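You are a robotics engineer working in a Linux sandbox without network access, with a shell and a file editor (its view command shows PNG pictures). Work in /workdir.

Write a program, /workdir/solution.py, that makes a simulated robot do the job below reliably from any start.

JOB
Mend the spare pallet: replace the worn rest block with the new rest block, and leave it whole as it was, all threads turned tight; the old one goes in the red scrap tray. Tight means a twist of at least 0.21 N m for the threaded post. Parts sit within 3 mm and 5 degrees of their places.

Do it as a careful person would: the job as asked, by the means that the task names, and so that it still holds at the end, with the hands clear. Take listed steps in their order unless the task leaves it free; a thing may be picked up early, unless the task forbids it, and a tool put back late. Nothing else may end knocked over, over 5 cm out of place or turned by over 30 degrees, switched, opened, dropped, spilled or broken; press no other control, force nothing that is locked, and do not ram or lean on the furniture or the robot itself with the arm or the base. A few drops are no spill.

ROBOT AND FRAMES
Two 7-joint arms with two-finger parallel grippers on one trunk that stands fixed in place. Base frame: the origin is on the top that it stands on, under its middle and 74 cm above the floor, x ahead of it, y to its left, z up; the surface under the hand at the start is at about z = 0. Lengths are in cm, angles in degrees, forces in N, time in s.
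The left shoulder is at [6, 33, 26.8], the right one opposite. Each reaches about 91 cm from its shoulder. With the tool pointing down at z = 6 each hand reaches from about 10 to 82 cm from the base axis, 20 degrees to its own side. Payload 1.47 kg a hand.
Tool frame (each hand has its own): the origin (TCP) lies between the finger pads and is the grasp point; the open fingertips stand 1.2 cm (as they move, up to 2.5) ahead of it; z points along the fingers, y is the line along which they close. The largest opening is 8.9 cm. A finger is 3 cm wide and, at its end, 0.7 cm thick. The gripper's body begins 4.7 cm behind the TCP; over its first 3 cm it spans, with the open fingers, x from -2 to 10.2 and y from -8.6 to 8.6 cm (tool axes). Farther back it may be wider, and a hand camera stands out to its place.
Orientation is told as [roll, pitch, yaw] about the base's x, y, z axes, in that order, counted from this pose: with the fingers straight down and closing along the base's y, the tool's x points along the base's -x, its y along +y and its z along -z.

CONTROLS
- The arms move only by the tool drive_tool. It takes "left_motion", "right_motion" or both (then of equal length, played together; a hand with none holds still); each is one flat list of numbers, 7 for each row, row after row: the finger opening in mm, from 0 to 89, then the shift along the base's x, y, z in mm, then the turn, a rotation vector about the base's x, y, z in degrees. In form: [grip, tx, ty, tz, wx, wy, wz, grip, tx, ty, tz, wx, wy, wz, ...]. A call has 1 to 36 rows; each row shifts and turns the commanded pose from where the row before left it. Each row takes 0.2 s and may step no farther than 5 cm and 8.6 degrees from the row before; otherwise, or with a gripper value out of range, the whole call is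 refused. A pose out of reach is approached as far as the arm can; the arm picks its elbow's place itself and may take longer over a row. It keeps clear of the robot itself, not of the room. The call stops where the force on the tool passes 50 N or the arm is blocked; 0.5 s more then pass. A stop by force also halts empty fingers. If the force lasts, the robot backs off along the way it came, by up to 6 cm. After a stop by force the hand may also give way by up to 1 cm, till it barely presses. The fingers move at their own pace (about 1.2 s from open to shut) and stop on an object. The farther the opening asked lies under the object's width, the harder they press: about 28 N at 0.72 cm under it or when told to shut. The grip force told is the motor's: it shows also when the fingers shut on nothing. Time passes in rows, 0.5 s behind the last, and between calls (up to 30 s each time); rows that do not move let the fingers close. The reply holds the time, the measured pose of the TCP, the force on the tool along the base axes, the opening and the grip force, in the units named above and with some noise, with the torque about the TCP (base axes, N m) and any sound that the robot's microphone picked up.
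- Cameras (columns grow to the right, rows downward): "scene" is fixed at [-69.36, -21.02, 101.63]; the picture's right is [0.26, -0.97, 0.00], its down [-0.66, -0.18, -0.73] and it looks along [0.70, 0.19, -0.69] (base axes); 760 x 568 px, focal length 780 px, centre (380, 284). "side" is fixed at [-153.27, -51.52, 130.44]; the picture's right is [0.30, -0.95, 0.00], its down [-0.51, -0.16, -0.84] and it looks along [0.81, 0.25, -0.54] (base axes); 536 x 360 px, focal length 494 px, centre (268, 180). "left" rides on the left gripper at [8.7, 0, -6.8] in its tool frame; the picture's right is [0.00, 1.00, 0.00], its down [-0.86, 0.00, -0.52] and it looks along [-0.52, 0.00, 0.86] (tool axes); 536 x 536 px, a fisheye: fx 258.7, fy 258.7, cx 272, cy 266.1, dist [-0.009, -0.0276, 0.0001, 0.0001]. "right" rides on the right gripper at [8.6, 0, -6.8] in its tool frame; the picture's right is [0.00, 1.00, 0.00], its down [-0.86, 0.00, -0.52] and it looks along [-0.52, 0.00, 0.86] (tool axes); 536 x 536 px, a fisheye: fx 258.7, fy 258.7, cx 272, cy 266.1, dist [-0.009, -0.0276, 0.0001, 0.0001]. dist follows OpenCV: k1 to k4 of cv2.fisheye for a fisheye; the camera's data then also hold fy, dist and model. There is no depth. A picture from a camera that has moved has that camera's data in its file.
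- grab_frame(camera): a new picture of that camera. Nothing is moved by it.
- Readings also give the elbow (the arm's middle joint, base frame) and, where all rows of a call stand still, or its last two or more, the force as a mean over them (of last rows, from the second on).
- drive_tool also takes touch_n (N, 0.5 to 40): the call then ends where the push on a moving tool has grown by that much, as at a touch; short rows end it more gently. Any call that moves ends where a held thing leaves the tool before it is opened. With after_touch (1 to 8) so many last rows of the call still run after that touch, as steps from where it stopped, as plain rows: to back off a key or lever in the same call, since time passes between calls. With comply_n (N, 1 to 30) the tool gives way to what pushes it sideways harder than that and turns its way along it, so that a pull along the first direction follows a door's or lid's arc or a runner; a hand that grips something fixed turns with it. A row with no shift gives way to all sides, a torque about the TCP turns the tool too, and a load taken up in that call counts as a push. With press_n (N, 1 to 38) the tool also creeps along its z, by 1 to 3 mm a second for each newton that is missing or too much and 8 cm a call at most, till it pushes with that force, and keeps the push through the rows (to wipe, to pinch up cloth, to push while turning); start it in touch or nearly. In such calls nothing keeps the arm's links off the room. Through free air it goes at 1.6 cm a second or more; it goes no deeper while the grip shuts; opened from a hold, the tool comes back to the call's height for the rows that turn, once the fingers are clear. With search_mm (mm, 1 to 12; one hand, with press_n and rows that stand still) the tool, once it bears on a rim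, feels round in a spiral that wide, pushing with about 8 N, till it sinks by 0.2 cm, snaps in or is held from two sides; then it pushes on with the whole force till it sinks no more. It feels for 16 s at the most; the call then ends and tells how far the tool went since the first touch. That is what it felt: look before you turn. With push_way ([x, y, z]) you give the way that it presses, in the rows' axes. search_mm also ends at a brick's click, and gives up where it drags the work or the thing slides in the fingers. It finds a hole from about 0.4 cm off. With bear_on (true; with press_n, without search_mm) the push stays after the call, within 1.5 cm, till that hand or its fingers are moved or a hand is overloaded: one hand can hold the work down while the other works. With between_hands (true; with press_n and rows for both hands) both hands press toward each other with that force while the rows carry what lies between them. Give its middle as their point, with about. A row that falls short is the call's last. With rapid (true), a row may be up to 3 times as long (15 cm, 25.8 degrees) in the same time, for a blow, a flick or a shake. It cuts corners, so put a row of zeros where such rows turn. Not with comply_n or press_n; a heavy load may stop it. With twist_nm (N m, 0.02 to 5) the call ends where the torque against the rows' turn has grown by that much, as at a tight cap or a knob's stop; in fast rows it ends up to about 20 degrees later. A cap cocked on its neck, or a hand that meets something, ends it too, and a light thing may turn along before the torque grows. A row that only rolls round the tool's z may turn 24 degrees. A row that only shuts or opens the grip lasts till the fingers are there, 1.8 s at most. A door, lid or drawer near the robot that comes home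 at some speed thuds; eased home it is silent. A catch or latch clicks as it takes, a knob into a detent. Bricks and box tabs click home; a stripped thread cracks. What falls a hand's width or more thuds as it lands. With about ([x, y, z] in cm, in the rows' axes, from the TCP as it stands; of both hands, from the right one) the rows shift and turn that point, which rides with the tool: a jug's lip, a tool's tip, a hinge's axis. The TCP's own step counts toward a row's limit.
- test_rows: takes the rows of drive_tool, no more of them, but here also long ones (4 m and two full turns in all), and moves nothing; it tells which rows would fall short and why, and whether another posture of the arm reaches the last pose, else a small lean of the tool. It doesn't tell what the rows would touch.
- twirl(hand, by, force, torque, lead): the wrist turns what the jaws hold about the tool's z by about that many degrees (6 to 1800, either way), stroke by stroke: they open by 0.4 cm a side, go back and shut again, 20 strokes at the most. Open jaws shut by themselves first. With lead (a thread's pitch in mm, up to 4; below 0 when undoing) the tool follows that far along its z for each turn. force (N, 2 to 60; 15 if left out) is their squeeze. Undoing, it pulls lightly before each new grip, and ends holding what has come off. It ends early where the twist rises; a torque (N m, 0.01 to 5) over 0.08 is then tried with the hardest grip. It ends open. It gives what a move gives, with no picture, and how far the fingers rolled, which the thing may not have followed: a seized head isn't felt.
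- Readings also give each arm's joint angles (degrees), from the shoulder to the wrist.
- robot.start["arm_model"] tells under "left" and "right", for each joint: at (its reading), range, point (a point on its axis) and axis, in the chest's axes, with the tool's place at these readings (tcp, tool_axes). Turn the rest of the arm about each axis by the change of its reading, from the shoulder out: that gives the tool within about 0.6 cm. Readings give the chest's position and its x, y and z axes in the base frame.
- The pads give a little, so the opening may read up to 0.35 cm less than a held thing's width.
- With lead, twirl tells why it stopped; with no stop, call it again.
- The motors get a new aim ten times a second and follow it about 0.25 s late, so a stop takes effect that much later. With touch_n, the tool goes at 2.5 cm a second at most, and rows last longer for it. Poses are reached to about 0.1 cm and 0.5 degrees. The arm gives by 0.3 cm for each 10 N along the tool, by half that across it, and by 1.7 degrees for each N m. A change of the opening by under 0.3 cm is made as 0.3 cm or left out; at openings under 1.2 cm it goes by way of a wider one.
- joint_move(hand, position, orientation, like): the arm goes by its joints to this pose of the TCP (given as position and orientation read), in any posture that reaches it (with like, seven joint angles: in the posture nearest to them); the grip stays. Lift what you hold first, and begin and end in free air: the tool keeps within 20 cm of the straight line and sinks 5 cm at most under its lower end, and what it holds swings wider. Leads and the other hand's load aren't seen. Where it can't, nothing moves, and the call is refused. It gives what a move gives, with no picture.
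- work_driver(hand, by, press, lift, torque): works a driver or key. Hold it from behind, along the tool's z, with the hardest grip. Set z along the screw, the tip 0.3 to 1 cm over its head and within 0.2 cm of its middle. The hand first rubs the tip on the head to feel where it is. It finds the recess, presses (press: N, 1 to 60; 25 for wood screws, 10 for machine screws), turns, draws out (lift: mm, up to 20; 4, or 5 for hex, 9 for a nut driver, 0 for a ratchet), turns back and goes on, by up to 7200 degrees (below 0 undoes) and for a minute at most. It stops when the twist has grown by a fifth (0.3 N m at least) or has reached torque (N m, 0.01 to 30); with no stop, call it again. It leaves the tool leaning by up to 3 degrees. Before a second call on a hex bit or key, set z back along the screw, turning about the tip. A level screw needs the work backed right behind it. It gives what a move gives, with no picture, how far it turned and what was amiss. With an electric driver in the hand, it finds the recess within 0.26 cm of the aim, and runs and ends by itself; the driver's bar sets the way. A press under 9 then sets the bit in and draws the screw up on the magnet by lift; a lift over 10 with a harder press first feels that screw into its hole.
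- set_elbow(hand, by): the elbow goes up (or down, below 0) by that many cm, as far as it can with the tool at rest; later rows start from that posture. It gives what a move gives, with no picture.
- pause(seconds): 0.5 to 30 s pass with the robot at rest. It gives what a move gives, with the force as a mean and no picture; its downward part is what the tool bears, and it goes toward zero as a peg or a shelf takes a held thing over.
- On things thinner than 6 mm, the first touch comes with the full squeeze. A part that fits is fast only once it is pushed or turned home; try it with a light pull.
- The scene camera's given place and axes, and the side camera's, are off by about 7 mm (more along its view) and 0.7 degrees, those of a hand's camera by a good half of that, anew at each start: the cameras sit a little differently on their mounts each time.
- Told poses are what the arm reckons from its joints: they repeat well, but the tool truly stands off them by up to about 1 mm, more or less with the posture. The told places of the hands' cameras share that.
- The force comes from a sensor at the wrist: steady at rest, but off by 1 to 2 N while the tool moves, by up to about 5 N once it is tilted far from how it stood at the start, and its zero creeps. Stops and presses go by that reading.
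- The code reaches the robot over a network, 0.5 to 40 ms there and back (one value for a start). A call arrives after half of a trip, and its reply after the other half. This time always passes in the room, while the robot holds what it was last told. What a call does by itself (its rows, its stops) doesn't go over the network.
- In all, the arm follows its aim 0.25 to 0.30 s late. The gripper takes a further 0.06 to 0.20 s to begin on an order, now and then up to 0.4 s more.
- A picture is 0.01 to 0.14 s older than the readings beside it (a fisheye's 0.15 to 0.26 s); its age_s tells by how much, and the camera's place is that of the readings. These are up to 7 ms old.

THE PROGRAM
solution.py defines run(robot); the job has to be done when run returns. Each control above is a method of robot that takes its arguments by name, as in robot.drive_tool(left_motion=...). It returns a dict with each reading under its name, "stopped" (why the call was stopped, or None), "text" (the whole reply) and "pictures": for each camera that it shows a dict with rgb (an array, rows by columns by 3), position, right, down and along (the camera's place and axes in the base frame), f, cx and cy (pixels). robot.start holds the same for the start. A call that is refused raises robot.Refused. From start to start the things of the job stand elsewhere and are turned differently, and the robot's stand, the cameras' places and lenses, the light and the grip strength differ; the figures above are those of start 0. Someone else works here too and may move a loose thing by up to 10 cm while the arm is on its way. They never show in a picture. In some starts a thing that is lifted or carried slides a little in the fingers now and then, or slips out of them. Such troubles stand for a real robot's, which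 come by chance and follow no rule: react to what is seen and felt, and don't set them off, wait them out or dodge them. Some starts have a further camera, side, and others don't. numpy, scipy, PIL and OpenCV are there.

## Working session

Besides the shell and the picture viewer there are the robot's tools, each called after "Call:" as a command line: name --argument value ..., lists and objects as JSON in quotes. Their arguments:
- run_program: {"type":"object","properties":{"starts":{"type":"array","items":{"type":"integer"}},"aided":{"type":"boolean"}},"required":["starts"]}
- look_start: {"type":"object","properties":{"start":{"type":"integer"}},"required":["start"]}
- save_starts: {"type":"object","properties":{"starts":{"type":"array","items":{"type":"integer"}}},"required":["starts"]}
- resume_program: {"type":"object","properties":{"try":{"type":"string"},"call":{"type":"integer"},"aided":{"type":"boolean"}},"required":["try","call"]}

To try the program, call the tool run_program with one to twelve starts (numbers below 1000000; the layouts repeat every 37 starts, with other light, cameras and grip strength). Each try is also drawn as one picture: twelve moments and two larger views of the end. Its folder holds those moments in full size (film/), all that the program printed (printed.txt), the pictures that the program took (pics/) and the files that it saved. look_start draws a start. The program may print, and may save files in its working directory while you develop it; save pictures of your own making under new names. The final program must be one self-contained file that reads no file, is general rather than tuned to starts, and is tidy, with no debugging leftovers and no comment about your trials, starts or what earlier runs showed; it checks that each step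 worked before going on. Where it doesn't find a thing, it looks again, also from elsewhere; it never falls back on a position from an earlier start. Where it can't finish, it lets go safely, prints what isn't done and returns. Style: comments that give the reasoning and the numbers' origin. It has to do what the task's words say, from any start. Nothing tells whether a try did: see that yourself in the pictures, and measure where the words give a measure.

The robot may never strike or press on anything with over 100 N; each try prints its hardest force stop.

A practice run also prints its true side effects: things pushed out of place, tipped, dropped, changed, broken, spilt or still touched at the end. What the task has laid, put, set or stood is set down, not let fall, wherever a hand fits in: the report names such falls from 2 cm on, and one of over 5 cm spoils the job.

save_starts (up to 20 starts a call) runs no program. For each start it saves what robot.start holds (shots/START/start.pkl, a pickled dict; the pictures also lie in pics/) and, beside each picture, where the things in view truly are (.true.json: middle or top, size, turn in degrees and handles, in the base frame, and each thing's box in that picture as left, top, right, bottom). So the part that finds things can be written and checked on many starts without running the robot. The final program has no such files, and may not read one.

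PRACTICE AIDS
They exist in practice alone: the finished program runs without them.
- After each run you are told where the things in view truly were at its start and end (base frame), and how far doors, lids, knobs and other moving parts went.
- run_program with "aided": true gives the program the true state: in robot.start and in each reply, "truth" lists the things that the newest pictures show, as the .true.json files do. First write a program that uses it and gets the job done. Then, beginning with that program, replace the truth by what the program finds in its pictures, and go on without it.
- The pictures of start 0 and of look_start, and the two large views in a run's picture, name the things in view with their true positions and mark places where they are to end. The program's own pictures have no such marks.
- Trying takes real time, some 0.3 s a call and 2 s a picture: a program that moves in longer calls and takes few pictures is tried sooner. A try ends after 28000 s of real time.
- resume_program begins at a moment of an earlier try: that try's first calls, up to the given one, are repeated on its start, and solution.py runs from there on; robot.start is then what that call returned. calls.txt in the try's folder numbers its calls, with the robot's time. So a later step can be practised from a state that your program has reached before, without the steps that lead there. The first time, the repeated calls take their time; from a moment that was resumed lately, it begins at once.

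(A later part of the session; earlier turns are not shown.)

```bash
cd /workdir && wc -l src/*.py && cat mk.sh mkd.sh ed.py && cat src/d_arm.py
```

```text
  155 src/a_head.py
  386 src/b_vis.py
  117 src/c_room.py
  214 src/d_arm.py
  835 src/e_job.py
   70 src/z_dev.py
 1777 total
#!/bin/bash
cd /workdir; cat src/[a-e]_*.py > vis.py; cp vis.py solution.py
[ "$1" = final ] || cat src/z_dev.py $1 >> solution.py
python3 -m pyflakes vis.py 2>/dev/null; python3 -c "import vis"
#!/bin/bash
(echo "SEED=$1; PROB=$2"; cat x_drop.py) > x_tmp.py; ./mk.sh x_tmp.py
def sub(f,a,b):
    f='src/'+f+'.py'; s=open(f).read(); assert s.count(a)==1,(f,a[:80],s.count(a)); open(f,'w').write(s.replace(a,b))
def between(f,a,b,new):
    "replace from the start of a up to the start of b"
    f='src/'+f+'.py'; s=open(f).read(); assert s.count(a)==1,(a,s.count(a)); i=s.index(a); j=s.index(b,i+1) if b else len(s); open(f,'w').write(s[:i]+new+s[j:])


# ---------------------------------------------------------------- moving

DOWN = np.diag([-1.0, 1.0, -1.0])     # the tool's axes at orientation [0, 0, 0]
MAX_TWIST = 135   # either side of the hand's natural yaw; beyond it the elbow swings wide


class Arm:
    """One arm, driven by absolute poses of its tool."""

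    def __init__(self, robot, side):
        self.robot, self.side, self.reply = robot, side, robot.start
        self.shoulder = np.array([6.0, 33.0 if side == "left" else -33.0, 0])
        self.aim, self.opening = self.pose, self.read("gripper_width")
        self.load = None      # the width of what it holds

    def read(self, name):
        return np.array(self.reply[f"{self.side}_{name}"], float)

    @property
    def pose(self):
        axes = Rotation.from_euler("xyz", self.read("orientation"), degrees=True).as_matrix()
        return frame(self.read("position"), axes @ DOWN)

    def holds(self):
        # A firm grip reads 22 to 29 N, fingers with nothing between them none.
        return (self.load is not None and self.read("gripper_force") > 10
                and abs(self.read("gripper_width") - self.load) < 0.4)

    def misses(self, goal, distance, degrees):
        return norm((self.pose - goal)[:3, 3]) > distance or norm(turn_between(self.pose, goal)) > degrees

    def rows(self, poses):
        rows = []
        for before, pose in zip([self.aim] + poses, poses):
            rows += [np.clip(self.opening * 10, 0, 89), *(pose - before)[:3, 3] * 10, *turn_between(before, pose)]
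        return [float(value) for value in rows]

    def play(self, poses, **guards):
        """Go through the poses. Tells whether one of the guards stopped the arm."""
        stopped = None
        while poses and not stopped:
            now, poses = poses[:36], poses[36:]
            try:
                self.reply = self.robot.drive_tool(**{self.side + "_motion": self.rows(now)}, **guards)
            except self.robot.Refused as refusal:
                raise Trouble(f"the move was refused ({refusal})") from None
            stopped = self.reply["stopped"]
            # The next rows start where the last ones aimed, unless the arm did not get there.
            strayed = stopped or "press_n" in guards
            short = not strayed and self.misses(now[-1], 1, 4)
            self.aim = self.pose if strayed or short else now[-1]
            if self.load is not None and not self.holds():
                raise Trouble("it slipped out of the fingers")
            if short:
                raise Trouble("the arm fell short")
        if stopped and not guards:
            raise Trouble("the arm was stopped: " + stopped)
        return bool(stopped)

    def line(self, goal, step=2.5, rest=0, **guards):
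        start = self.aim
        shift, rotation = (goal - start)[:3, 3], turn_between(start, goal)
        count = int(max(norm(shift) / step, norm(rotation) / 8)) + 1
        poses = [shifted(spun(start, turn(rotation, share)), shift * share)
                 for share in np.arange(1, count + 1) / count]
        return self.play(poses + [goal] * rest, **guards)

    def rest(self, rows=3, **guards):
        return self.play([self.aim] * rows, **guards)

    def force(self):
        """The force on the tool, as a mean if the last rows were at rest."""
        return self.read("mean force" if f"{self.side}_mean force" in self.reply else "force")

    def open(self, opening):
        self.opening, self.load = min(opening, 8.9), None
        self.rest(1)

    def grip(self, width):
        """Squeeze fully (that takes 0.72 cm under the width), but no farther, so
        that fingers that lose their load do not sweep it aside."""
        self.opening = width - 1.0
        self.rest(3)
        self.load = width
        if not self.holds():
            self.load = None
            raise Trouble("the fingers did not close on it")

    def roll(self, degrees, rise=0.0):
        """Poses that turn the tool about the upright through its TCP."""
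        count = int(abs(degrees) / 23.5) + 1      # such rows may turn 24 degrees
        return [shifted(spun(self.aim, turn(UP, degrees * share)), UP * rise * share)
                for share in np.arange(1, count + 1) / count]

    def settle(self, goal, point):
        """Bring the tool to the goal more exactly than the 0.1 cm and 0.5 degrees
        of a plain move, judged at a point in its frame. Friction in the joints
        leaves the same error after the same approach, so each try comes from above."""
        aim = goal
        self.line(shifted(aim, UP * 0.8))
        for attempt in range(3):
            self.play([shifted(aim, UP * 0.8)] * (2 * bool(attempt)) + [shifted(aim, UP * 0.4), aim, aim])
            miss = placed(goal, point) - placed(self.pose, point)
            if norm(miss[:2]) < 0.04 and norm(turn_between(self.pose, goal)) < 0.45:
                break
            aim = goal @ inverse(self.pose) @ aim

    def polar(self, pose):
        """Bearing and distance from the shoulder, height, twist and lean of a pose.
        At twist 0 the camera is on the far side, and joint 7 mid-range."""
        out = pose[:3, 3] - self.shoulder
        back = -pose[:3, 2]
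        lean = unit(np.cross(UP, back)) * np.degrees(np.arccos(np.clip(back[2], -1, 1)))
        twist = wrap(bearing(turn(lean, -1) @ pose[:3, 0]) - bearing(out))
        return np.array([bearing(out), norm(out[:2]), out[2], twist, *(turn(UP, -bearing(out)) @ lean)[:2]])

    def unpolar(self, way, distance, height, twist, *lean):
        axes = turn(UP, way) @ turn([*lean, 0], 1) @ turn(UP, twist + 180) @ DOWN
        return frame(self.shoulder + heading(way) * distance + UP * height, axes)

    def upright(self, point, twist=0):
        """The tool straight down at a point."""
        out = point - self.shoulder
        return self.unpolar(bearing(out), norm(out[:2]), out[2], twist, 0, 0)

    def swing(self, *corners):
        """Closely spaced poses through polar corners. Going round the shoulder like
        this keeps the elbow up and the wrist unwound."""
        poses = [self.unpolar(*corners[0])]
        for start, goal in zip(corners, corners[1:]):
            # Fine enough that no point of the hand jumps more than about 2 cm.
            count = int(np.max(np.abs(goal - start) / [3, 2, 3, 10, 5, 5])) + 1
            poses += [self.unpolar(*values) for values in np.linspace(start, goal, count + 1)[1:]]
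        return poses

    def follow(self, poses, step):
        """Go along closely spaced poses in rows of the given length, and come to rest."""
        poses = [self.aim] + poses
        time = np.cumsum([0] + [max(norm((b - a)[:3, 3]) / step, norm(turn_between(a, b)) / 8.2) + 1e-6
                                for a, b in zip(poses, poses[1:])])
        rows = []
        for moment in np.linspace(0, time[-1], int(time[-1]) + 2)[1:]:
            index = np.searchsorted(time, moment - 1e-9) - 1
            before, after = poses[index:index + 2]
            share = (moment - time[index]) / (time[index + 1] - time[index])
            rows.append(shifted(spun(before, turn(turn_between(before, after), share)),
                                (after - before)[:3, 3] * share))
        self.play(rows + [poses[-1]] * 2)
        if self.misses(self.aim, 0.25, 0.8):      # more than friction leaves: the aim was reckoned wrongly
            self.aim = self.pose
        self.raise_elbow()

    def raise_elbow(self):
        """As the hand turns, the elbow drifts aside: toward the room, and in the end
        into postures that the arm cannot get out of."""
        out = unit((self.aim[:3, 3] - self.shoulder) * [1, 1, 0])
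        if abs(np.cross(out, self.read("elbow") - self.shoulder)[2]) > 12:
            with suppress(self.robot.Refused):
                self.reply = self.robot.set_elbow(hand=self.side, by=30)

    def unwind(self):
        """Go back to the plain posture if the shoulder or, after a leaning grip, the
        wrist has flipped over: those leave no room for a full stroke."""
        joints = self.read("joint angles")
        if abs(joints[2]) > 120 or abs(joints[4]) > 90 or joints[5] < 0:
            self.rise()
            with suppress(Trouble):
                self.line(self.upright(self.aim[:3, 3], self.polar(self.aim)[3]))
            ahead = self.shoulder + X * 28 + UP * 42
            with suppress(self.robot.Refused):
                self.reply = self.robot.joint_move(hand=self.side, position=ahead.tolist(), orientation=[0, 0, 180],
                                                   like=[0, -40, 0, 120, 0, 100, 0])
                self.aim = self.pose

    def rise(self):
        """Straight up, to where the hand is over everything on the table."""
        self.line(shifted(self.aim, UP * max(36 - self.aim[2, 3], 0)), step=4)

    def withdraw(self):
        """Feel the way back out of a tight place. An arm that is then too folded to
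        go straight up rights the hand and stretches as it goes."""
        self.line(self.aim @ frame(-UP * 6), step=0.5, touch_n=15)
        self.raise_elbow()
        if not self.reaches([shifted(self.aim, UP * 10)]):
            now = self.polar(self.aim)
            for out in (0, 6, -6):
                route = self.swing(now, np.r_[now[:4] + [0, out, 10, 0], 0, 0])[1:]
                if self.reaches(route):
                    self.play(route, touch_n=8)
                    return

    def park(self):
        """Out of the other arm's way. A wall may stand close by, so the hand first
        draws in along its own arm, and then feels its way round to straight ahead."""
        self.rise()
        now = self.polar(self.aim)
        drawn = np.r_[now[0], min(now[1], 23), now[2:]]
        self.follow(self.swing(now, drawn), 4)
        if self.play(self.swing(drawn, np.r_[0, drawn[1:]])[1:], touch_n=8):
            touched = self.polar(self.aim)
            self.play(self.swing(touched, touched + [np.sign(now[0]) * 10, 0, 0, 0, 0, 0])[1:])

    def reaches(self, *routes):
        """Whether the arm can go along these routes in turn. A call takes 36 rows."""
        poses = []
        for route in routes:
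            picks = np.unique(np.linspace(0, len(route) - 1, 17).round().astype(int))
            poses += [route[index] for index in picks]
        try:
            return "short" not in self.robot.test_rows(**{self.side + "_motion": self.rows(poses)})["text"]
        except self.robot.Refused:
            return False
```

```bash
cd /workdir && sed -n 1,430p src/e_job.py
```

```text
# ---------------------------------------------------------------- the job

STROKE = 260            # degrees of one stroke of the wrist
LEAD = 0.125 * STROKE / 360     # how far a post goes in a stroke, at 1.25 mm pitch
TIGHT = 0.21            # N m, as asked
FIRM = 0.38             # N m, what is aimed for, to have a margin
# Heights over the deck of each part's underside: where it belongs, and where it
# would stand on the tops of dowels, block or studs instead of going over them.
HOME = {BLOCK: 0.0, KEEPER: 1.2, POST: 2.2}
RIM = {BLOCK: 1.0, KEEPER: 6.6, POST: 3.6}
THREAD = 0.56           # a post not yet screwed in stands that much higher


class Part:
    def __init__(self, name, shape, pose, along=0.0):
        self.name, self.shape, self.pose = name, shape, pose
        self.home = frame([along, 0, HOME.get(shape, 0)])     # in the pallet's frame
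        self.lost = False     # whether it must be searched for
        self.grip = self.in_hand = None       # while it is held: how, and its pose in the tool's frame

    @property
    def middle(self):
        return placed(self.pose, self.shape.middle)

    @property
    def lying(self):
        return tilt(self.pose) > 40

    def boxes(self):
        if self.shape is TRAY:        # its floor, and walls of under 1 cm
            length, width, height = TRAY.size
            return [(self.pose, (length, width, FLOOR))] + [
                (self.pose @ frame(place * side), size) for side in (-1, 1)
                for place, size in ((X * (length - 1) / 2, (1, width, height)),
                                    (Y * (width - 1) / 2, (length, 1, height)))]
        return [(self.pose @ frame(UP * piece[:, 2].min()), np.ptp(piece, axis=0)) for piece in self.shape.pieces]


class Grip:
    """A way to hold a part: the tool's pose in the part's frame. The fingers close
    along the given bearing, lean about that line, and may be shifted along the part."""

    def __init__(self, shape, closing=90, lean=0, along=0):
        from_below = abs(lean) > 90           # a block on its head is taken by its flange
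        self.width = 3.0 if shape is POST else np.ptp(shape.pieces[0 if from_below else -1] @ heading(closing))
        self.opening = self.width + (2.2 if abs(lean) < 40 else 1.4)      # what has fallen lies near things
        # The pads take a post by its top 4.5 cm (more when it has to be stood up),
        # the block by its body, and the keeper just down to its underside. They
        # still hold when they go less deep by the slack.
        height, self.slack = {POST: (11.7 - abs(lean) / 25, 2.0), BLOCK: (5.1 - abs(lean) / 50, 2.3),
                              KEEPER: (2.15, 0.45)}[shape]
        if from_below:
            height, self.slack = 0.8, 1.0
        place = UP * height + along * (UP if shape is POST else X)
        self.tool = frame(place, turn(UP, closing - 90) @ turn(Y, lean) @ DOWN)
        self.cost = abs(along) + (3 if shape is BLOCK and self.width > 4 else 0)

    def keep_off(self, room, pose):
        """Back out until the tips clear what lies under them. Tells whether they do."""
        tips = box_points((-1.5, 1.5), (self.opening / 2, self.opening / 2 + 0.8), [fingertip(self.width)] * 2)
        tool = pose @ self.tool
        back = (room.rise(placed(tool, np.vstack([tips, tips * [1, -1, 1]])), 0) + 0.15) / max(-tool[2, 2], 0.3)
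        self.tool = self.tool @ frame(-UP * np.clip(back, 0, self.slack))
        self.cost += 2 * max(back, 0)
        return back < self.slack + 0.3        # the arm gives by that much at 10 N


class Job:
    def __init__(self, robot):
        self.robot = robot
        self.arm, self.idle = Arm(robot, "left"), Arm(robot, "right")
        self.pallet = None
        self.mount = np.zeros(6)      # the hand camera's error
        self.parts = []
        self.reserved = None          # where the keeper plate is to be put aside
        self.bare = False             # where the table is free
        self.leaflet = []             # boxes that cover the leaflet
        self.other = 0                # heights of whatever else is on the table
        self.step = None              # what is being done

    # ------------------------------------------------------------ looking

    def look(self):
        """A picture from the hand, which must have come to rest."""
        picture = self.robot.grab_frame(camera=self.arm.side)["pictures"][self.arm.side]
        return View(picture, self.mount, self.arm.pose, self.arm.read("gripper_width"))

    def look_round(self, point, height, twists=(-110, 0, 110)):
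        """Views from all sides of a point: the camera circles it as the hand turns.
        Where the hand has no room, it looks from farther out in front of the arm."""
        out = (point - self.arm.shoulder) * [1, 1, 0]
        point = self.arm.shoulder + unit(out) * np.clip(norm(out), 22, 62) + UP * height
        aside = unit((self.arm.shoulder + X * 30 - point) * [1, 1, 0])
        room, views = self.room(), []
        for twist in sorted(twists, reverse=bool(self.arm.polar(self.arm.aim)[3] > 0)):
            for distance in (0, 6, 12, 18):
                pose = self.arm.upright(point + aside * distance, twist)
                rise = max(room.rise(placed(pose, hand_points(self.arm.opening)), 3.5) + 2, 0)
                route = self.find_route(shifted(pose, UP * rise)) if rise < 14 else None
                if route:
                    self.arm.follow(route, 4)
                    views.append(self.look())
                    break
        return views or [self.look()]

    def pallet_boxes(self):
        """Deck, studs, dowels, and the brass bar with its pins."""
        boxes = [(PALLET_MIDDLE - UP * DECK, (30, 18.5, DECK)), (0 * X, (4.6, 0.6, 1.0)), (BAR, BAR_SIZE)]
        for side in (-1, 1):
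            boxes += [(X * 6 * side, (0.8, 0.8, 3.6)), (BAR + X * 6.5 * side, (0.8, 0.8, 3.2))]
        return [(self.pallet @ frame(place), size) for place, size in boxes]

    def boxes(self, without=None):
        boxes = ROBOT_BOXES + self.leaflet + [(frame(self.idle.aim[:3, 3] - UP * 3), (14, 17, 30))]
        if self.pallet is not None:
            boxes += self.pallet_boxes()
        for part in self.parts:
            if part is not without and part.in_hand is None:
                boxes = boxes + part.boxes()
        return boxes

    def room(self, without=None):
        return Room(self.boxes(without), self.other)

    def screened(self, views, part):
        """The views, told what may hide the part: the other parts on the pallet."""
        for view in views:
            view.screens = [box for other in self.parts for box in other.boxes()
                            if other is not part and other.in_hand is None and self.on_pallet(other)]
        return views

    def use(self, side):
        """Work with one arm, and keep the other one aside."""
        if self.arm.side != side:
            self.arm, self.idle = self.idle, self.arm
        self.idle.park()
        self.arm.rise()
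        self.arm.open(8.9)

    def survey(self):
        """Find all things, and learn how the hand's camera sits."""
        self.parts = []
        hands = {side: Arm(self.robot, side) for side in ("left", "right")}       # as they stood at the start
        views = [View(picture, tool=hands[name].pose, opening=hands[name].opening) if name in hands else View(picture)
                 for name, picture in self.robot.start["pictures"].items()]
        for side, way in ((None, 0), ("left", -40), ("right", 40)):
            if side:          # the first pictures did not do: look from over the middle
                self.use(side)
                views = self.look_round(self.arm.shoulder + heading(way) * 26, 36)
            seat = guess_seat(views)
            if seat is None:
                continue
            self.use("left" if seat[1] > 0 else "right")
            views = self.look_round(seat, 29, (-120, -60, 0, 60, 120))
            seat = guess_seat(views)
            pallet = None if seat is None else search_pallet(views, seat)
            self.pallet = None if pallet is None else fit_pallet(pallet, views, self.mount)
            if self.pallet is not None:
                break
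        else:
            raise GiveUp("the pallet is nowhere to be seen")

        self.posts = [Part("post", POST, None, along) for along in STUDS]
        self.keeper, self.worn = Part("keeper plate", KEEPER, None), Part("worn block", BLOCK, None)
        self.parts = self.posts + [self.keeper, self.worn]
        for part in self.parts:
            part.pose = self.pallet @ part.home
        self.leaflet = find_leaflet(views, self.pallet)
        self.new, self.tray = Part("new block", BLOCK, None), Part("scrap tray", TRAY, None)
        for part in (self.tray, self.new):
            self.discover(part, views, self.pallet[:3, 3])
            self.parts.append(part)
        self.chart(views)

    def chart(self, views):
        """Note where the table is bare. What covers it besides the known things is
        taken to be as high as the post stand."""
        self.bare = self.bare | bare_table(views, self.pallet)
        known = ndimage.distance_transform_edt(Room(self.boxes()).heights == 0) * Room.STEP
        self.other = 3.0 * ~self.bare * ((known > 1.5) | (self.other > 0))

    def discover(self, part, views, centre):
        """Search the whole table for a part, from more places if need be."""
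        for way in (None, 60, -60, 0, 120, -120):
            if way is not None:
                centre = self.arm.shoulder + heading(way) * 36
                views = self.look_round(centre, 32)
            if self.locate(part, views, centre, 45):
                return
        raise GiveUp(f"the {part.name} is nowhere to be seen")

    def locate(self, part, views, centre, reach):
        """Search the views for a part. Tells whether it was found."""
        # Other things of its colour must not be taken for it: its twin, or the brass bar.
        alike = [box for other in self.parts for box in other.boxes()
                 if other is not part and other.shape is part.shape]
        if part.shape is KEEPER:
            alike.append((self.pallet @ frame(BAR), BAR_SIZE))
        for view, (pose, (length, width, height)) in itertools.product(views, alike):
            view.hide(placed(pose, slab(length + 0.6, width + 0.6, 0.3, np.linspace(0, height + 0.3, 5))))
        taken, likely = self.boxes(part), []
        if part.lost and part is not self.tray:   # it may have dropped home, straight down, or on anything
            taken = ROBOT_BOXES + self.leaflet + alike
            likely = [self.pallet @ part.home, part.pose, shifted(part.pose, -UP * part.pose[2, 3])]
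        pose = search(part.shape, self.screened(views, part), centre, reach, taken, likely)
        if pose is not None:
            part.pose, part.lost = pose, False
            self.straighten(part)
        return pose is not None

    def straighten(self, part):
        """Make use of how a part must lie: level ones rest on table or deck."""
        if part.shape in (POST, KEEPER) and tilt(part.pose) > 90:     # both ends look alike
            part.pose = spun(part.pose, turn(part.pose[:3, 1], 180), part.middle)
        if tilt(part.pose) < (5 if part.shape is BLOCK else 3):
            foot = part.pose[:3, 3].copy()
            if np.abs(RESTS - foot[2]).min() < 0.7:
                foot[2] = RESTS[np.argmin(np.abs(RESTS - foot[2]))]
            part.pose = level(foot, bearing(part.pose[:3, 0]))

    def recover(self, part):
        """Find a part that is not where it was."""
        views = self.look_round(part.middle, 24)
        self.check_pallet(views)
        if not self.locate(part, views, part.middle, 20):
            self.discover(part, self.look_round(part.middle, 34), part.middle)
        self.chart(views)
        if part.shape is POST and part.lying:
            self.find_bore(part)

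    def find_bore(self, post):
        """Turn a lying post's frame so that its underside is the end with the dark bore."""
        ends = [post.pose, spun(post.pose, turn(post.pose[:3, 1], 180), post.middle)]
        angles = np.radians(np.arange(0, 360, 30))
        ring = np.c_[np.cos(angles), np.sin(angles), 0 * angles]
        shades = []       # the light in the middle of each end against that round it
        for end in ends:
            view = self.face(end)
            if view is None:
                shades.append(0.85)
                continue
            end = fit(POST, end, [view], FLAT)
            middle, rim = (sample(view.tone[..., 2], view.project(placed(end, radius * ring))) for radius in (0.2, 0.95))
            shades.append(middle.mean() / np.median(rim))
            if shades[-1] < 0.7:
                break
        post.pose = ends[int(np.argmin(shades))]

    def face(self, end):
        """A view of a lying post's underside from 10 cm before it, or None."""
        room, hand = self.room(), hand_points(self.arm.opening)
        outward = bearing(-end[:3, 2])
        eye = end[:3, 3] * [1, 1, 0] + (heading(outward) + UP) * 10
        poses = [frame(eye - heading(way) * 8.7, turn(UP, way + 180) @ DOWN) for way in outward + np.arange(-90, 91, 30)]
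        poses = [shifted(pose, UP * max(room.rise(placed(pose, hand), 2) + 1.5, 0)) for pose in poses]
        for pose in sorted(poses, key=lambda pose: pose[2, 3] + 0.5 * gap(pose, end)):
            route = pose[2, 3] < 26 and abs(self.arm.polar(pose)[3]) <= MAX_TWIST and self.find_route(pose)
            if route:
                self.arm.follow(route, 4)
                return self.look()
        return None

    def check_pallet(self, views):
        """Follow the pallet, and what is on it, if it has been pushed or moved."""
        pallet = fit_pallet(self.pallet, views)
        if pallet is None:
            pallet = search_pallet(views, self.pallet[:3, 3], bearing(self.pallet[:3, 0]))
            pallet = None if pallet is None else fit_pallet(pallet, views)
        # Smaller differences are within what a single view can tell.
        if pallet is not None and (gap(pallet, self.pallet) > 0.25 or norm(turn_between(pallet, self.pallet)) > 1.2):
            for part in self.parts:
                if part.in_hand is None and self.on_pallet(part):
                    part.pose = pallet @ inverse(self.pallet) @ part.pose
            self.pallet = pallet

    def confirm(self, part, view, window=1.0):
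        """Check that a part lies about where it is thought to, and correct that."""
        pose = fit(part.shape, part.pose, self.screened([view], part), FLAT, window)
        if match(part.shape, pose, [view], 4) < 0.5:      # glare can eat 3 pixels of an edge
            part.lost = True
            raise Trouble("it is not where it was")
        moved, part.pose = gap(pose, part.pose), pose
        return moved

    def on_pallet(self, part):
        """Whether a part is at its place, or for a post at least on its stud."""
        offset = placed(inverse(self.pallet @ part.home), part.pose[:3, 3])
        return (norm(offset[:2]) < 0.5 and -0.5 < offset[2] < (0.8 if part.shape is POST else 0.35)
                and tilt(part.pose) < (3 if offset[2] > 0.35 else 6))

    def in_tray(self, part):
        """Whether a part's middle is well inside the walls, and it is down on the floor."""
        pose = inverse(self.tray.pose) @ part.pose
        return ((np.abs(placed(pose, part.shape.middle)[:2]) < TRAY.size[:2] / 2 - 1.5).all()
                and placed(pose, part.shape.vertices)[:, 2].min() < 1.0)

    # ------------------------------------------------------------ planning

    def spots(self, part, lying=False):
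        """Poses on bare table to put a part aside in, each with its cost."""
        taken = Room(self.boxes(part)).heights > 0
        free = ndimage.distance_transform_edt(self.bare & ~taken) * Room.STEP
        points = square(self.pallet[:3, 3], 34, 1.0, [0]).reshape(-1, 3)
        reach = norm(points - self.arm.shoulder)
        cost = 0.3 * norm(points - part.middle * [1, 1, 0]) + 2 * np.maximum(24 - reach, 0) + np.maximum(reach - 55, 0)
        # A standing post is taller than the hand's camera passes when it works
        # low, and that sweeps 10.4 cm round the TCP.
        posts = [(post.middle, 14 if part.shape is not POST else 9) for post in self.posts
                 if post is not part and not self.on_pallet(post)]
        if part.shape is POST:
            posts += [(self.pallet[:3, 3], 15), (self.new.middle, 15), (self.tray.middle, 15), (self.reserved, 14)]
        for point, distance in posts:
            cost += 2 * np.maximum(distance - norm((points - point)[:, :2]), 0)
        yaws = [0] if part.shape is POST and not lying else np.arange(0, 180, 15)
        way_up = np.eye(4)
        if lying:         # along x, with the same side on top as now; a block on its head goes on its end
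            along = turn(UP, -bearing(part.pose[:3, 2])) @ part.pose[:3, :3]
            along = turn(Y, (90 if part.shape is POST else 100) - tilt(part.pose)) @ along
            way_up = resting(part.shape, turn(Y, 100) if tilt(part.pose) > 140 else along)
        half = np.ptp(placed(way_up, part.shape.vertices), axis=0) / 2
        spine = np.linspace(half[1] - half[0], half[0] - half[1], 5)[:, None]
        slack = np.array([Room.at(free, points[:, None] + spine * heading(yaw)).min(1) for yaw in yaws]) - half[1]
        wanted = 12 if lying else 6       # a leaning hand needs more room
        cost = cost + 1.2 * np.maximum(wanted - slack, 0) + 20 * np.maximum(2 - slack, 0)
        found = []
        for _ in range(5):
            way, index = np.unravel_index(np.argmin(cost), cost.shape)
            found.append((level(points[index], yaws[way]) @ way_up, cost[way, index]))
            cost[:, norm(points - points[index]) < 4] = np.inf
        return found

    def routes(self, room, start, goal, points, loaded):
        """Ways for the hand (with its points) from pose to pose over whatever is
        in between, the lowest and shortest first. They differ in which of swinging,
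        reaching out and twisting comes first. A load goes just over things, so that
        it cannot fall far; the empty hand goes higher."""
        first, last = self.arm.polar(start), self.arm.polar(goal)
        found = []
        for way, out, twist in itertools.product((0.5, 0, 1), repeat=3):
            poses = self.arm.swing(first, first + (last - first) * [way, out, 0.5, twist, 0.5, 0.5], last)
            hands = np.array([placed(pose, points) for pose in poses])
            rises = room.rise(hands, 2)
            beside = rises > 22           # too high to go over, so it has to go close by
            rises = np.where(beside, room.rise(hands, 0), rises) + (1.0 if loaded else 2.5)
            own = np.array([pose[2, 3] for pose in poses])
            heights = own + np.clip(ndimage.maximum_filter1d(rises, 3), 0, 22)
            # No dips between two humps.
            heights = np.minimum(np.maximum.accumulate(heights), np.maximum.accumulate(heights[::-1])[::-1])
            if not loaded:
                away = np.array([min(gap(pose, start), gap(pose, goal)) for pose in poses])
                heights = np.maximum(heights, np.minimum(own + away, 18))
            cost = heights.max() + heights.mean() + 0.2 * len(poses) + 10 * beside.mean() + 100 * (rises.max() > 25)
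            found.append((cost, [shifted(pose, UP * rise) for pose, rise in zip(poses, heights - own)] + [goal]))
        return [route for _, route in sorted(found, key=lambda pair: pair[0])]

    def grips(self, part, room):
        """The ways to take hold of a part as it lies."""
        if part.in_hand is not None:
            part.grip.tool = inverse(part.in_hand)
            return [part.grip]
        if part.shape is POST and self.on_pallet(part):
            return [Grip(POST)]
        across = bearing(np.cross(UP, part.pose[:3, 2]) @ part.pose[:3, :3])
        closings = {POST: (across, across + 180) if part.lying else range(0, 360, 30),
                    BLOCK: (90, 270, 0, 180), KEEPER: (90, 270)}[part.shape]
        leans = (125, 140, 155) if tilt(part.pose) > 140 else (45, 60, 75, 90) if part.lying else (0, 12, 24, 36)
        leans = sorted({lean * side for lean in leans for side in (1, -1)}, key=abs)
        shifts = {POST: (0, 2, -2, 4, -4, -6) if part.lying else (0,), BLOCK: (0,), KEEPER: (0, 4.5, -4.5)}[part.shape]
        grips = [Grip(part.shape, *way) for way in itertools.product(closings, leans, shifts)]
        return [grip for grip in grips if grip.keep_off(room, part.pose)]

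    def awkward(self, room, tool, opening):
        """A cost for a pose of the hand; from 100 on it will not do."""
        twist, lean = self.arm.polar(tool)[3], 180 - tilt(tool)
        wrist = tool[:3, 3] - 25 * tool[:3, 2]
        own, other = (norm((wrist - arm.shoulder)[:2]) for arm in (self.arm, self.idle))
        # With the wrist near its shoulder the arm is folded up, and the elbow dives
        # toward the table; the more so as the fingers point outward.
        outward = max(tool[:3, 2] @ unit((tool[:3, 3] - self.arm.shoulder) * [1, 1, 0]), 0)
        folded = max(19 + 18 * outward - own, 0)
        return (room.tightness(placed(tool, hand_points(opening)))
                + 2 * (twist / 90) ** 2 + 0.2 * max(abs(twist) - MAX_TWIST, 0) + 100 * (abs(twist) > MAX_TWIST + 25)
                + 0.1 * lean + 2 * (lean / 45) ** 2 + 0.8 * folded + 100 * (folded > 12) + 0.8 * max(30 - other, 0))

    def choose(self, part, goals):
        """The easiest grip and goal that have room and are in reach, or None.

        Goals are (pose, cost); all of a part's like turns are tried too."""
        room, options = self.room(part), []
        for grip in self.grips(part, room):
            start = part.pose @ grip.tool
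            if part.shape is POST and self.on_pallet(part):
                start = self.arm.upright(start[:3, 3])
            cost = grip.cost + self.awkward(room, start, grip.opening)
            any_way_round = tilt(goals[0][0]) < 1 if part.shape is POST else part.lying
            spins = range(0, 360, 30 if any_way_round else 180)
            for (goal, extra), spin in itertools.product(goals, spins if cost < 100 else ()):
                turned = spun(goal, turn(UP, spin), placed(goal, part.shape.middle))
                end = turned @ grip.tool
                # What is laid down is next taken from its top, which should not face the shoulder.
                extra += 15 * max(turned[:3, 2] @ unit(self.arm.shoulder - turned[:3, 3] * [1, 1, 0]), 0)
                swing = abs(self.arm.polar(end)[3] - self.arm.polar(start)[3])
                # The keeper plate fits both ways round, but goes back as it was if it can.
                flipped = part is self.keeper and spin > 0 and goal[2, 3] > DECK
                ending = self.awkward(room, end, grip.opening)
                if ending < 100:
                    options.append((cost + extra + ending + swing / 60 + 8 * flipped, grip, start, end))
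        options.sort(key=lambda option: option[0])
        hand, ways_in, failures = hand_points(self.arm.opening), {}, 0
        for _, grip, start, end in options:
            if grip not in ways_in:
                routes = self.routes(self.room(), self.arm.aim, start @ frame(-UP * 9), hand, False)
                ways_in[grip] = next((route + [start] for route in routes[:3]
                                      if self.arm.reaches(route + [start])), None)
            if ways_in[grip] is None:
                continue
            load = np.vstack([hand, placed(inverse(grip.tool), shape_points(part.shape))])
            routes = self.routes(room, start, end, load, True)
            way_out = [end @ frame(-UP * 9), shifted(end @ frame(-UP * 9), UP * 8)]
            if any(self.arm.reaches(ways_in[grip], route, way_out) for route in routes[:3]):
                return grip, end @ inverse(grip.tool)
            failures += 1
            if failures > 20:
                break
        return None

    def plan(self, part, goals):
        """A grip and a goal. A part in a corner is first brought into the open, and
```

```bash
cd /workdir && sed -n 430,840p src/e_job.py
```

```text
        """A grip and a goal. A part in a corner is first brought into the open, and
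        a block on its head is first laid on its end."""
        choice = self.choose(part, goals)
        if choice:
            return choice
        if part.in_hand is None and not self.on_pallet(part):
            choice = part.shape is not KEEPER and part.lying and self.choose(part, self.spots(part, lying=True))
            if choice:
                self.take(part, choice[0])
                self.set_down(part, choice[1])
            else:
                self.drag(part)
        raise Trouble("the hand could not get round it")

    # ------------------------------------------------------------ handling

    def find_route(self, goal, part=None):
        """The best route to a pose that the arm can follow, or None."""
        points = hand_points(self.arm.opening)
        if part:
            points = np.vstack([points, placed(part.in_hand, shape_points(part.shape))])
        routes = self.routes(self.room(), self.arm.aim, goal, points, bool(part))
        return next((route for route in routes[:12] if self.arm.reaches(route)), None)

    def travel(self, goal, part=None):
        """Go to a pose. A load goes slowly, so that it stays on its feet if it slips."""
        route = self.find_route(goal, part)
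        if not route:
            raise Trouble("the arm finds no way there")
        self.arm.follow(route, 1.6 if part else 4)

    def approach(self, part, grip, twist=None):
        """Bring the open fingers round a part, checking it from afar and close up."""
        def tool():
            pose = part.pose @ grip.tool
            return pose if twist is None else self.arm.upright(pose[:3, 3], twist)

        def hover():
            return tool() @ frame(-UP * (7 if part.shape is POST else 9))

        self.arm.open(grip.opening)
        self.travel(hover())
        view = self.look()
        if self.on_pallet(part):
            self.check_pallet([view])
        if self.on_pallet(part) and part.shape is BLOCK:
            part.pose = self.pallet @ part.home   # the keeper's bed shows it better than its scuffed top
        else:
            self.confirm(part, view)
        self.arm.line(hover() @ frame(UP * 2))
        if self.arm.line(tool(), step=0.5, rest=2, touch_n=5):
            part.lost = True
            raise Trouble("something is in the fingers' way")
        if part.shape is BLOCK and part.lying:
            return            # the fingers and their shadow now hide its outline
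        if self.confirm(part, self.look(), 0.6) > 0.5:
            self.arm.line(hover())
            raise Trouble("it has moved")

    def take(self, part, grip):
        """Pick a part up and lift it off whatever it sat on."""
        seated = self.on_pallet(part)
        if seated and part.shape is POST:
            self.unscrew(part, grip)
        else:
            self.approach(part, grip)
            self.arm.grip(grip.width)
        part.grip, part.in_hand = grip, inverse(self.arm.pose) @ part.pose
        # The pallet weighs about 28 N and is loose: a part that sticks must not lift it.
        rise = DECK + RIM[part.shape] + 0.6 - part.pose[2, 3] if seated else 1.5
        if self.arm.line(shifted(self.arm.aim, UP * rise), step=0.5, touch_n=12):
            part.in_hand, part.lost = None, True
            raise Trouble("it is stuck")

    def sight_load(self, part):
        """See how the part sits in the fingers now: it may have slid or tipped."""
        view, found = self.look(), []
        for slide, free in itertools.product((0, 1.2, 2.4) if part.shape is POST else (0, 1.2), (STANDING, LOOSE)):
            pose = fit(part.shape, self.arm.pose @ part.in_hand @ frame(-UP * slide), [view], free)
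            # The more has changed, the better it has to fit to be believed.
            doubt = 0.05 * bool(slide) + (free is LOOSE) * (0.08 if part.shape is POST else 0.2)
            found.append((match(part.shape, pose, [view], 3) - doubt, pose))
        score, pose = max(found, key=lambda pair: pair[0])
        if score > 0.5:
            part.in_hand = inverse(self.arm.pose) @ pose
        return view

    def release(self, part, height):
        """Open the fingers, draw back, and see that the part stays at that height."""
        pose, part.in_hand = self.arm.pose @ part.in_hand, None
        part.pose = pose if tilt(pose) > 40 else level([*pose[:2, 3], height], bearing(pose[:3, 0]))
        self.arm.open(self.arm.load + 1.4)
        self.arm.line(self.arm.aim @ frame(-UP * 9), step=1.5, rest=2)
        self.confirm(part, self.look())

    def set_down(self, part, goal):
        """Carry the part to the goal and lower it until it stands."""
        self.travel(shifted(goal, UP * 1.5) @ inverse(part.in_hand), part)
        self.sight_load(part)
        self.lower(part, goal)

    def lower(self, part, goal):
        self.arm.line(shifted(goal, UP * 1.5) @ inverse(part.in_hand), step=1.2)
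        if not self.arm.line(shifted(self.arm.aim, -UP * 3), step=0.3, touch_n=3):
            raise Trouble("it does not touch down")
        self.release(part, goal[2, 3])

    def fit_on(self, part, goal):
        """Carry the part over its place on the pallet and lower it home, still held."""
        like = inverse(self.pallet @ part.home) @ goal        # which of its like turns
        bottom = DECK + HOME[part.shape] + (THREAD if part.shape is POST else 0)

        def tool(height):
            pose = self.pallet @ part.home @ level([0, 0, 0], bearing(like[:3, 0]))
            return shifted(pose, UP * (height - pose[2, 3])) @ inverse(part.in_hand)

        def proud():
            return (self.arm.pose @ part.in_hand)[2, 3] - bottom

        rim = DECK + RIM[part.shape]
        self.travel(tool(max(rim + 1.5, 7.5)), part)
        for attempt in range(4):
            self.check_pallet([self.sight_load(part)])
            if part.shape is POST and (tilt(part.in_hand) < 177 or norm(part.in_hand[:2, 3]) > 1):
                raise Trouble("it sits too far askew in the fingers to be turned")
            self.arm.settle(tool(rim + 0.5), part.in_hand[:3, 3])
            self.arm.line(shifted(self.arm.aim, -UP * (proud() + 0.6)), step=0.3, touch_n=5)
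            # The fits leave under 0.1 cm of play. A part that stops on a rim is felt
            # in; one that is home must not be, as the spiral would drag the pallet.
            for _ in range(2):
                if proud() > 0.4:
                    self.arm.rest(press_n=8, search_mm=4, push_way=[0, 0, -1])
            if proud() < 0.4:
                return
            self.arm.line(shifted(self.arm.aim, UP * (max(rim + 1.5, 7.5) - bottom - proud())), step=0.6, rest=2)
        raise Trouble("it does not go home")

    def drag(self, part):
        """Draw a part 3.5 cm away from what it lies against. Fingertips 1.6 cm apart
        ride on a lying post without letting it roll, and fit in the keeper's window."""
        room, opening = self.room(part), 1.6
        points = placed(part.pose, shape_points(part.shape))

        def hindrance(way):       # how far things stand up into its path, or it would fall
            path = points + heading(way) * np.array([1, 2, 3.5])[:, None, None]
            drop = points[:, 2].min() - Room.at(room.heights, path[-1].mean(0))
            return (np.clip(Room.at(room.padded[1], path) - path[..., 2], 0, 1).mean()
                    + np.clip(Room.at(room.padded[2], path[-1]) - path[-1, :, 2], 0, 1).mean() + 0.1 * max(drop, 0))

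        to_open = unit(self.spots(part, part.lying)[0][0][:3, 3] - part.middle)
        pull = heading(min(range(0, 360, 15), key=lambda way: hindrance(way) - 0.02 * heading(way) @ to_open)) * 3.5
        length = bearing(part.pose[:3, 2 if part.lying else 0])
        top = np.r_[part.middle[:2], points[:, 2].max() + fingertip(opening)]
        poses = [frame(top, turn(UP, length + yaw) @ turn(Y, lean) @ DOWN)
                 for yaw in (0, 180) for lean in (0, 20, -20, 35, -35)]
        poses.sort(key=lambda pose: self.awkward(room, pose, opening))
        self.arm.open(opening)
        tool = next((pose for pose in poses if self.find_route(shifted(pose, UP * 4))), poses[0])
        self.travel(shifted(tool, UP * 4))
        part.lost = True
        self.arm.line(shifted(tool, -UP * 3.5), step=0.5, touch_n=4)
        self.arm.line(shifted(self.arm.aim, pull), step=0.3, rest=2, press_n=4, push_way=[0, 0, -1])
        self.arm.line(shifted(self.arm.aim, UP * 5), step=0.6)

    def let_go(self):
        """After a trouble: set down what is still held, and get the hand clear."""
        for part in self.parts:
            if part.in_hand is not None and self.arm.holds():
                with suppress(Trouble):
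                    self.arm.line(shifted(self.arm.aim, UP * 2), step=0.5, rest=2, touch_n=12)
                    self.sight_load(part)
                    part.pose = self.arm.pose @ part.in_hand
                    self.set_down(part, self.plan(part, self.spots(part))[1])
            if part.in_hand is not None and self.arm.holds():
                with suppress(Trouble):       # no way to a better spot: down where it is
                    self.arm.line(shifted(self.arm.aim, -UP * 30), step=0.5, touch_n=3)
            if part.in_hand is not None:
                part.pose, part.in_hand, part.lost = self.arm.pose @ part.in_hand, None, True
        with suppress(Trouble):
            # Empty fingers stay as they are: opening could knock over what fell beside them.
            self.arm.open(self.arm.read("gripper_width") + 1.4 * (self.arm.read("gripper_force") > 5))
            if self.arm.aim[2, 3] < 24:
                self.arm.withdraw()

    # ------------------------------------------------------------ threads

    def centre_on(self, post, twist):
        """Put the open hand exactly on the axis of a post that is on its stud."""
        point = placed(self.pallet @ post.home, UP * 11.7)
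        point[2] = post.pose[2, 3] + 11.7
        self.arm.play(self.arm.roll(twist - self.arm.polar(self.arm.aim)[3]))
        self.arm.settle(self.arm.upright(point, twist), np.zeros(3))

    def regrip(self, twist):
        """Open, turn the wrist back to the twist, and grip the post again.
        Returns the sensor's zeros for lift and torque."""
        self.arm.open(4.2)
        poses = self.arm.roll(twist - self.arm.polar(self.arm.aim)[3])
        self.arm.play(poses + poses[-1:] * 3)
        zeros = self.arm.force()[2], self.arm.read("wrist_torque")[2]
        self.arm.grip(3.0)
        return zeros

    def unscrew(self, post, grip):
        """Turn a post out, and end holding it."""
        self.approach(post, grip, -STROKE / 2)
        post.pose = fit(POST, post.pose, [self.look()], STANDING, 0.6)
        self.centre_on(post, -STROKE / 2)
        # A post that has only been put on its stud jams when it is turned out
        # at once; it comes free after a part turn inward.
        jammed = post.pose[2, 3] > DECK + HOME[POST] + THREAD - 0.15
        for _ in range(12):
            if jammed:
                self.regrip(0)
                self.arm.play(self.arm.roll(-STROKE / 2, -LEAD / 2), twist_nm=0.2)
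            lift, torque = self.regrip(-STROKE / 2)
            # The arm gives by 0.3 cm for 10 N: these rises pull with 4 N while it
            # turns and with 10 N at the end, unless the post has come off.
            stroke = [shifted(pose, UP * 0.12) for pose in [self.arm.aim] + self.arm.roll(STROKE, LEAD)]
            self.arm.play(stroke + [shifted(stroke[-1], UP * 0.18)] * 4)
            if self.arm.force()[2] - lift > -3.8:
                post.pose = shifted(post.pose, UP * (self.arm.pose[2, 3] - 11.7 - post.pose[2, 3]))
                return
            jammed = abs(self.arm.read("wrist_torque")[2] - torque) > 0.18
            self.arm.line(shifted(self.arm.aim, -UP * (0.3 + jammed * LEAD)))
        raise Trouble("it does not come off")

    def run_in(self, post):
        """Put a post on its stud, and turn it in to just short of the keeper plate.
        One post alone would tip the plate over the block's flange, and its far end
        would then keep the other post off its thread."""
        if self.on_pallet(post):
            self.approach(post, Grip(POST), STROKE / 2)
        else:
            # On the thread's mouth a post can lean far over, so it gets its first
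            # stroke before the fingers open.
            goal = self.fetch(post)
            twist = self.arm.polar(goal @ inverse(post.in_hand))[3]
            self.fit_on(post, spun(goal, turn(UP, STROKE / 2 - twist)))
            post.pose, post.in_hand = shifted(self.pallet @ post.home, UP * (THREAD - LEAD)), None
            self.stroke_in()
            self.arm.open(5.2)
        self.centre_on(post, STROKE / 2)
        for _ in range(int((post.pose[2, 3] - DECK - HOME[POST]) / LEAD)):
            self.regrip(STROKE / 2)
            if self.stroke_in():
                break
        if self.leave(post) > THREAD / 2:
            raise Trouble("its thread has not caught")

    def stroke_in(self):
        """Tells whether the post bears on something: running in takes under 0.05 N m."""
        return self.arm.play(self.arm.roll(-STROKE, -LEAD), twist_nm=0.1)

    def leave(self, post):
        """Let go of a post, and see how far it stands over its home."""
        self.arm.open(5.2)
        self.arm.rest(2)
        post.pose = fit(POST, shifted(self.pallet @ post.home, UP * 0.2), [self.look()], STANDING, 0.7)
        self.arm.line(shifted(self.arm.aim, UP * 8))
        return post.pose[2, 3] - DECK - HOME[POST]

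    def creep(self):
        """Turn on in steps of 3 degrees, for as long as the post bears but does not
        hold firmly. Tells the torque that it bore at the end, and the turn."""
        _, zero = self.regrip(60)
        # A hand that pulls sideways makes the torque jump about. Arm and pads
        # give by some 0.03 cm a newton.
        self.arm.line(shifted(self.arm.aim, np.clip(0.03 * self.arm.force(), -0.25, 0.25) * [1, 1, 0]))
        torques = []
        while len(torques) < 40:
            self.arm.play(self.arm.roll(-3) * 3)
            torques.append(self.arm.read("wrist_torque")[2] - zero)
            # One reading can be 0.1 N m off, so a firm stop has to show twice. The
            # fingers slip at 0.35 to 0.55 N m, well before the thread could strip.
            if len(torques) >= 3 and min(torques[-2:]) > FIRM:
                return min(torques[-2:]), 3 * len(torques)
            if len(torques) >= 4 and np.median(torques[-4:]) < 0.07 or np.median([0] * 10 + torques[-20:]) > 1.4 * TIGHT:
                break
        return np.median(torques[-10:]), 3 * len(torques)

    def tighten(self, post):
        """Turn a post until it holds. Tells how far the hand had to turn."""
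        self.approach(post, Grip(POST), 60)
        self.centre_on(post, 60)
        turned = 0
        for _ in range(8):
            torque, degrees = self.creep()
            turned += degrees
            if torque > 1.25 * TIGHT:
                break
            self.regrip(STROKE / 2)
            self.stroke_in()
            turned += STROKE / 2 - self.arm.polar(self.arm.aim)[3]
        if self.leave(post) > 0.25:
            raise Trouble("it is not down on the keeper plate")
        if torque < 1.1 * TIGHT:
            raise Trouble("it does not get tight")
        return turned

    # ------------------------------------------------------------ steps

    def attempt(self, step, action, *parts):
        """Do a step; after a trouble let go, look afresh and try again."""
        self.step = step
        for _ in range(7):
            try:
                self.arm.unwind()
                for thing in self.parts:
                    if thing.lost:
                        self.recover(thing)
                return action(*parts)
            except Trouble as trouble:
                reason = str(trouble)
                print(f"Trouble to {step}: {reason}.")
                self.let_go()
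        raise GiveUp(reason)

    def move_aside(self, part):
        grip, goal = self.plan(part, self.spots(part))
        self.take(part, grip)
        self.set_down(part, goal)

    def stand_up(self, part):
        """A part that is not level sits askew in the fingers, so it is set down first."""
        if tilt(part.pose) > 1 and not self.on_pallet(part):
            self.move_aside(part)
            self.arm.unwind()

    def put_aside(self, part):
        if tilt(part.pose) > 1 or part.pose[2, 3] > 0.3:      # else it stands on the table already
            self.move_aside(part)

    def scrap(self, part):
        if self.in_tray(part):
            return
        self.stand_up(part)
        floor = self.tray.pose @ frame(UP * FLOOR)
        grip, goal = self.plan(part, [(floor @ level([0, 0, 0], yaw), 0) for yaw in range(0, 180, 30)])
        self.take(part, grip)
        # Over the rim's height all the way, since the tray may have been moved.
        self.arm.line(shifted(self.arm.aim, UP * max(6.5 - (self.arm.pose @ part.in_hand)[2, 3], 0)), step=1.2)
        self.travel(shifted(goal, UP * 6.5) @ inverse(part.in_hand), part)
        before = self.tray.pose
        self.confirm(self.tray, self.look(), 1.5)
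        self.lower(part, shifted(goal, (self.tray.pose - before)[:3, 3]))
        if not self.in_tray(part):
            raise Trouble("it is not in the tray")

    def fetch(self, part):
        """Pick a part up for its place on the pallet; tells the pose it is to have."""
        self.stand_up(part)
        grip, goal = self.plan(part, [(self.pallet @ part.home, 0)])
        self.take(part, grip)
        return goal

    def put_on(self, part):
        if not self.on_pallet(part):
            self.fit_on(part, self.fetch(part))
            self.release(part, DECK + HOME[part.shape])
        if not self.on_pallet(part):
            raise Trouble("it is not at its place")

    def inspect(self):
        """A last look from all sides at the pallet, and at the tray."""
        views = self.look_round(self.pallet[:3, 3], 28)
        self.check_pallet(views)
        for part in self.posts + [self.keeper, self.new]:
            # Only the posts show their height well; they are down only if all is.
            part.pose = fit(part.shape, self.pallet @ part.home, self.screened(views, part),
                            STANDING if part.shape is POST else FLAT)
            if match(part.shape, part.pose, views) < 0.35 or not self.on_pallet(part):
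                raise Trouble(f"the {part.name} is not at its place")
        for part in (self.tray, self.worn):
            part.lost = match(part.shape, fit(part.shape, part.pose, views, FLAT), views, 1.5) < 0.3

    def mend(self):
        self.attempt("find the things", self.survey)
        self.reserved = self.spots(self.keeper)[0][0][:3, 3]
        for number, post in enumerate(self.posts, 1):
            self.attempt(f"take post {number} off", self.put_aside, post)
        self.attempt("take the keeper plate off", self.put_aside, self.keeper)
        self.attempt("put the worn block in the tray", self.scrap, self.worn)
        self.attempt("put the new block on", self.put_on, self.new)
        self.attempt("put the keeper plate back", self.put_on, self.keeper)
        for number, post in enumerate(self.posts, 1):
            self.attempt(f"screw post {number} on", self.run_in, post)
        # Tightening one post can ease the other, so they take turns until one
        # holds at once: within the 25 degrees that pads and wrist give.
        for visit in range(8):
            turned = self.attempt("turn the posts tight", self.tighten, self.posts[(visit + 1) % 2])
            if visit >= 2 and turned < 25:
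                break
        self.attempt("check the pallet", self.inspect)
        self.attempt("keep the worn block in the tray", self.scrap, self.worn)


def run(robot):
    job = Job(robot)
    try:
        job.mend()
        print("The pallet is mended.")
    except GiveUp as error:
        with suppress(Trouble):
            job.arm.rise()
        print(f"Not done: {job.step}, and all after it ({error}).")
```

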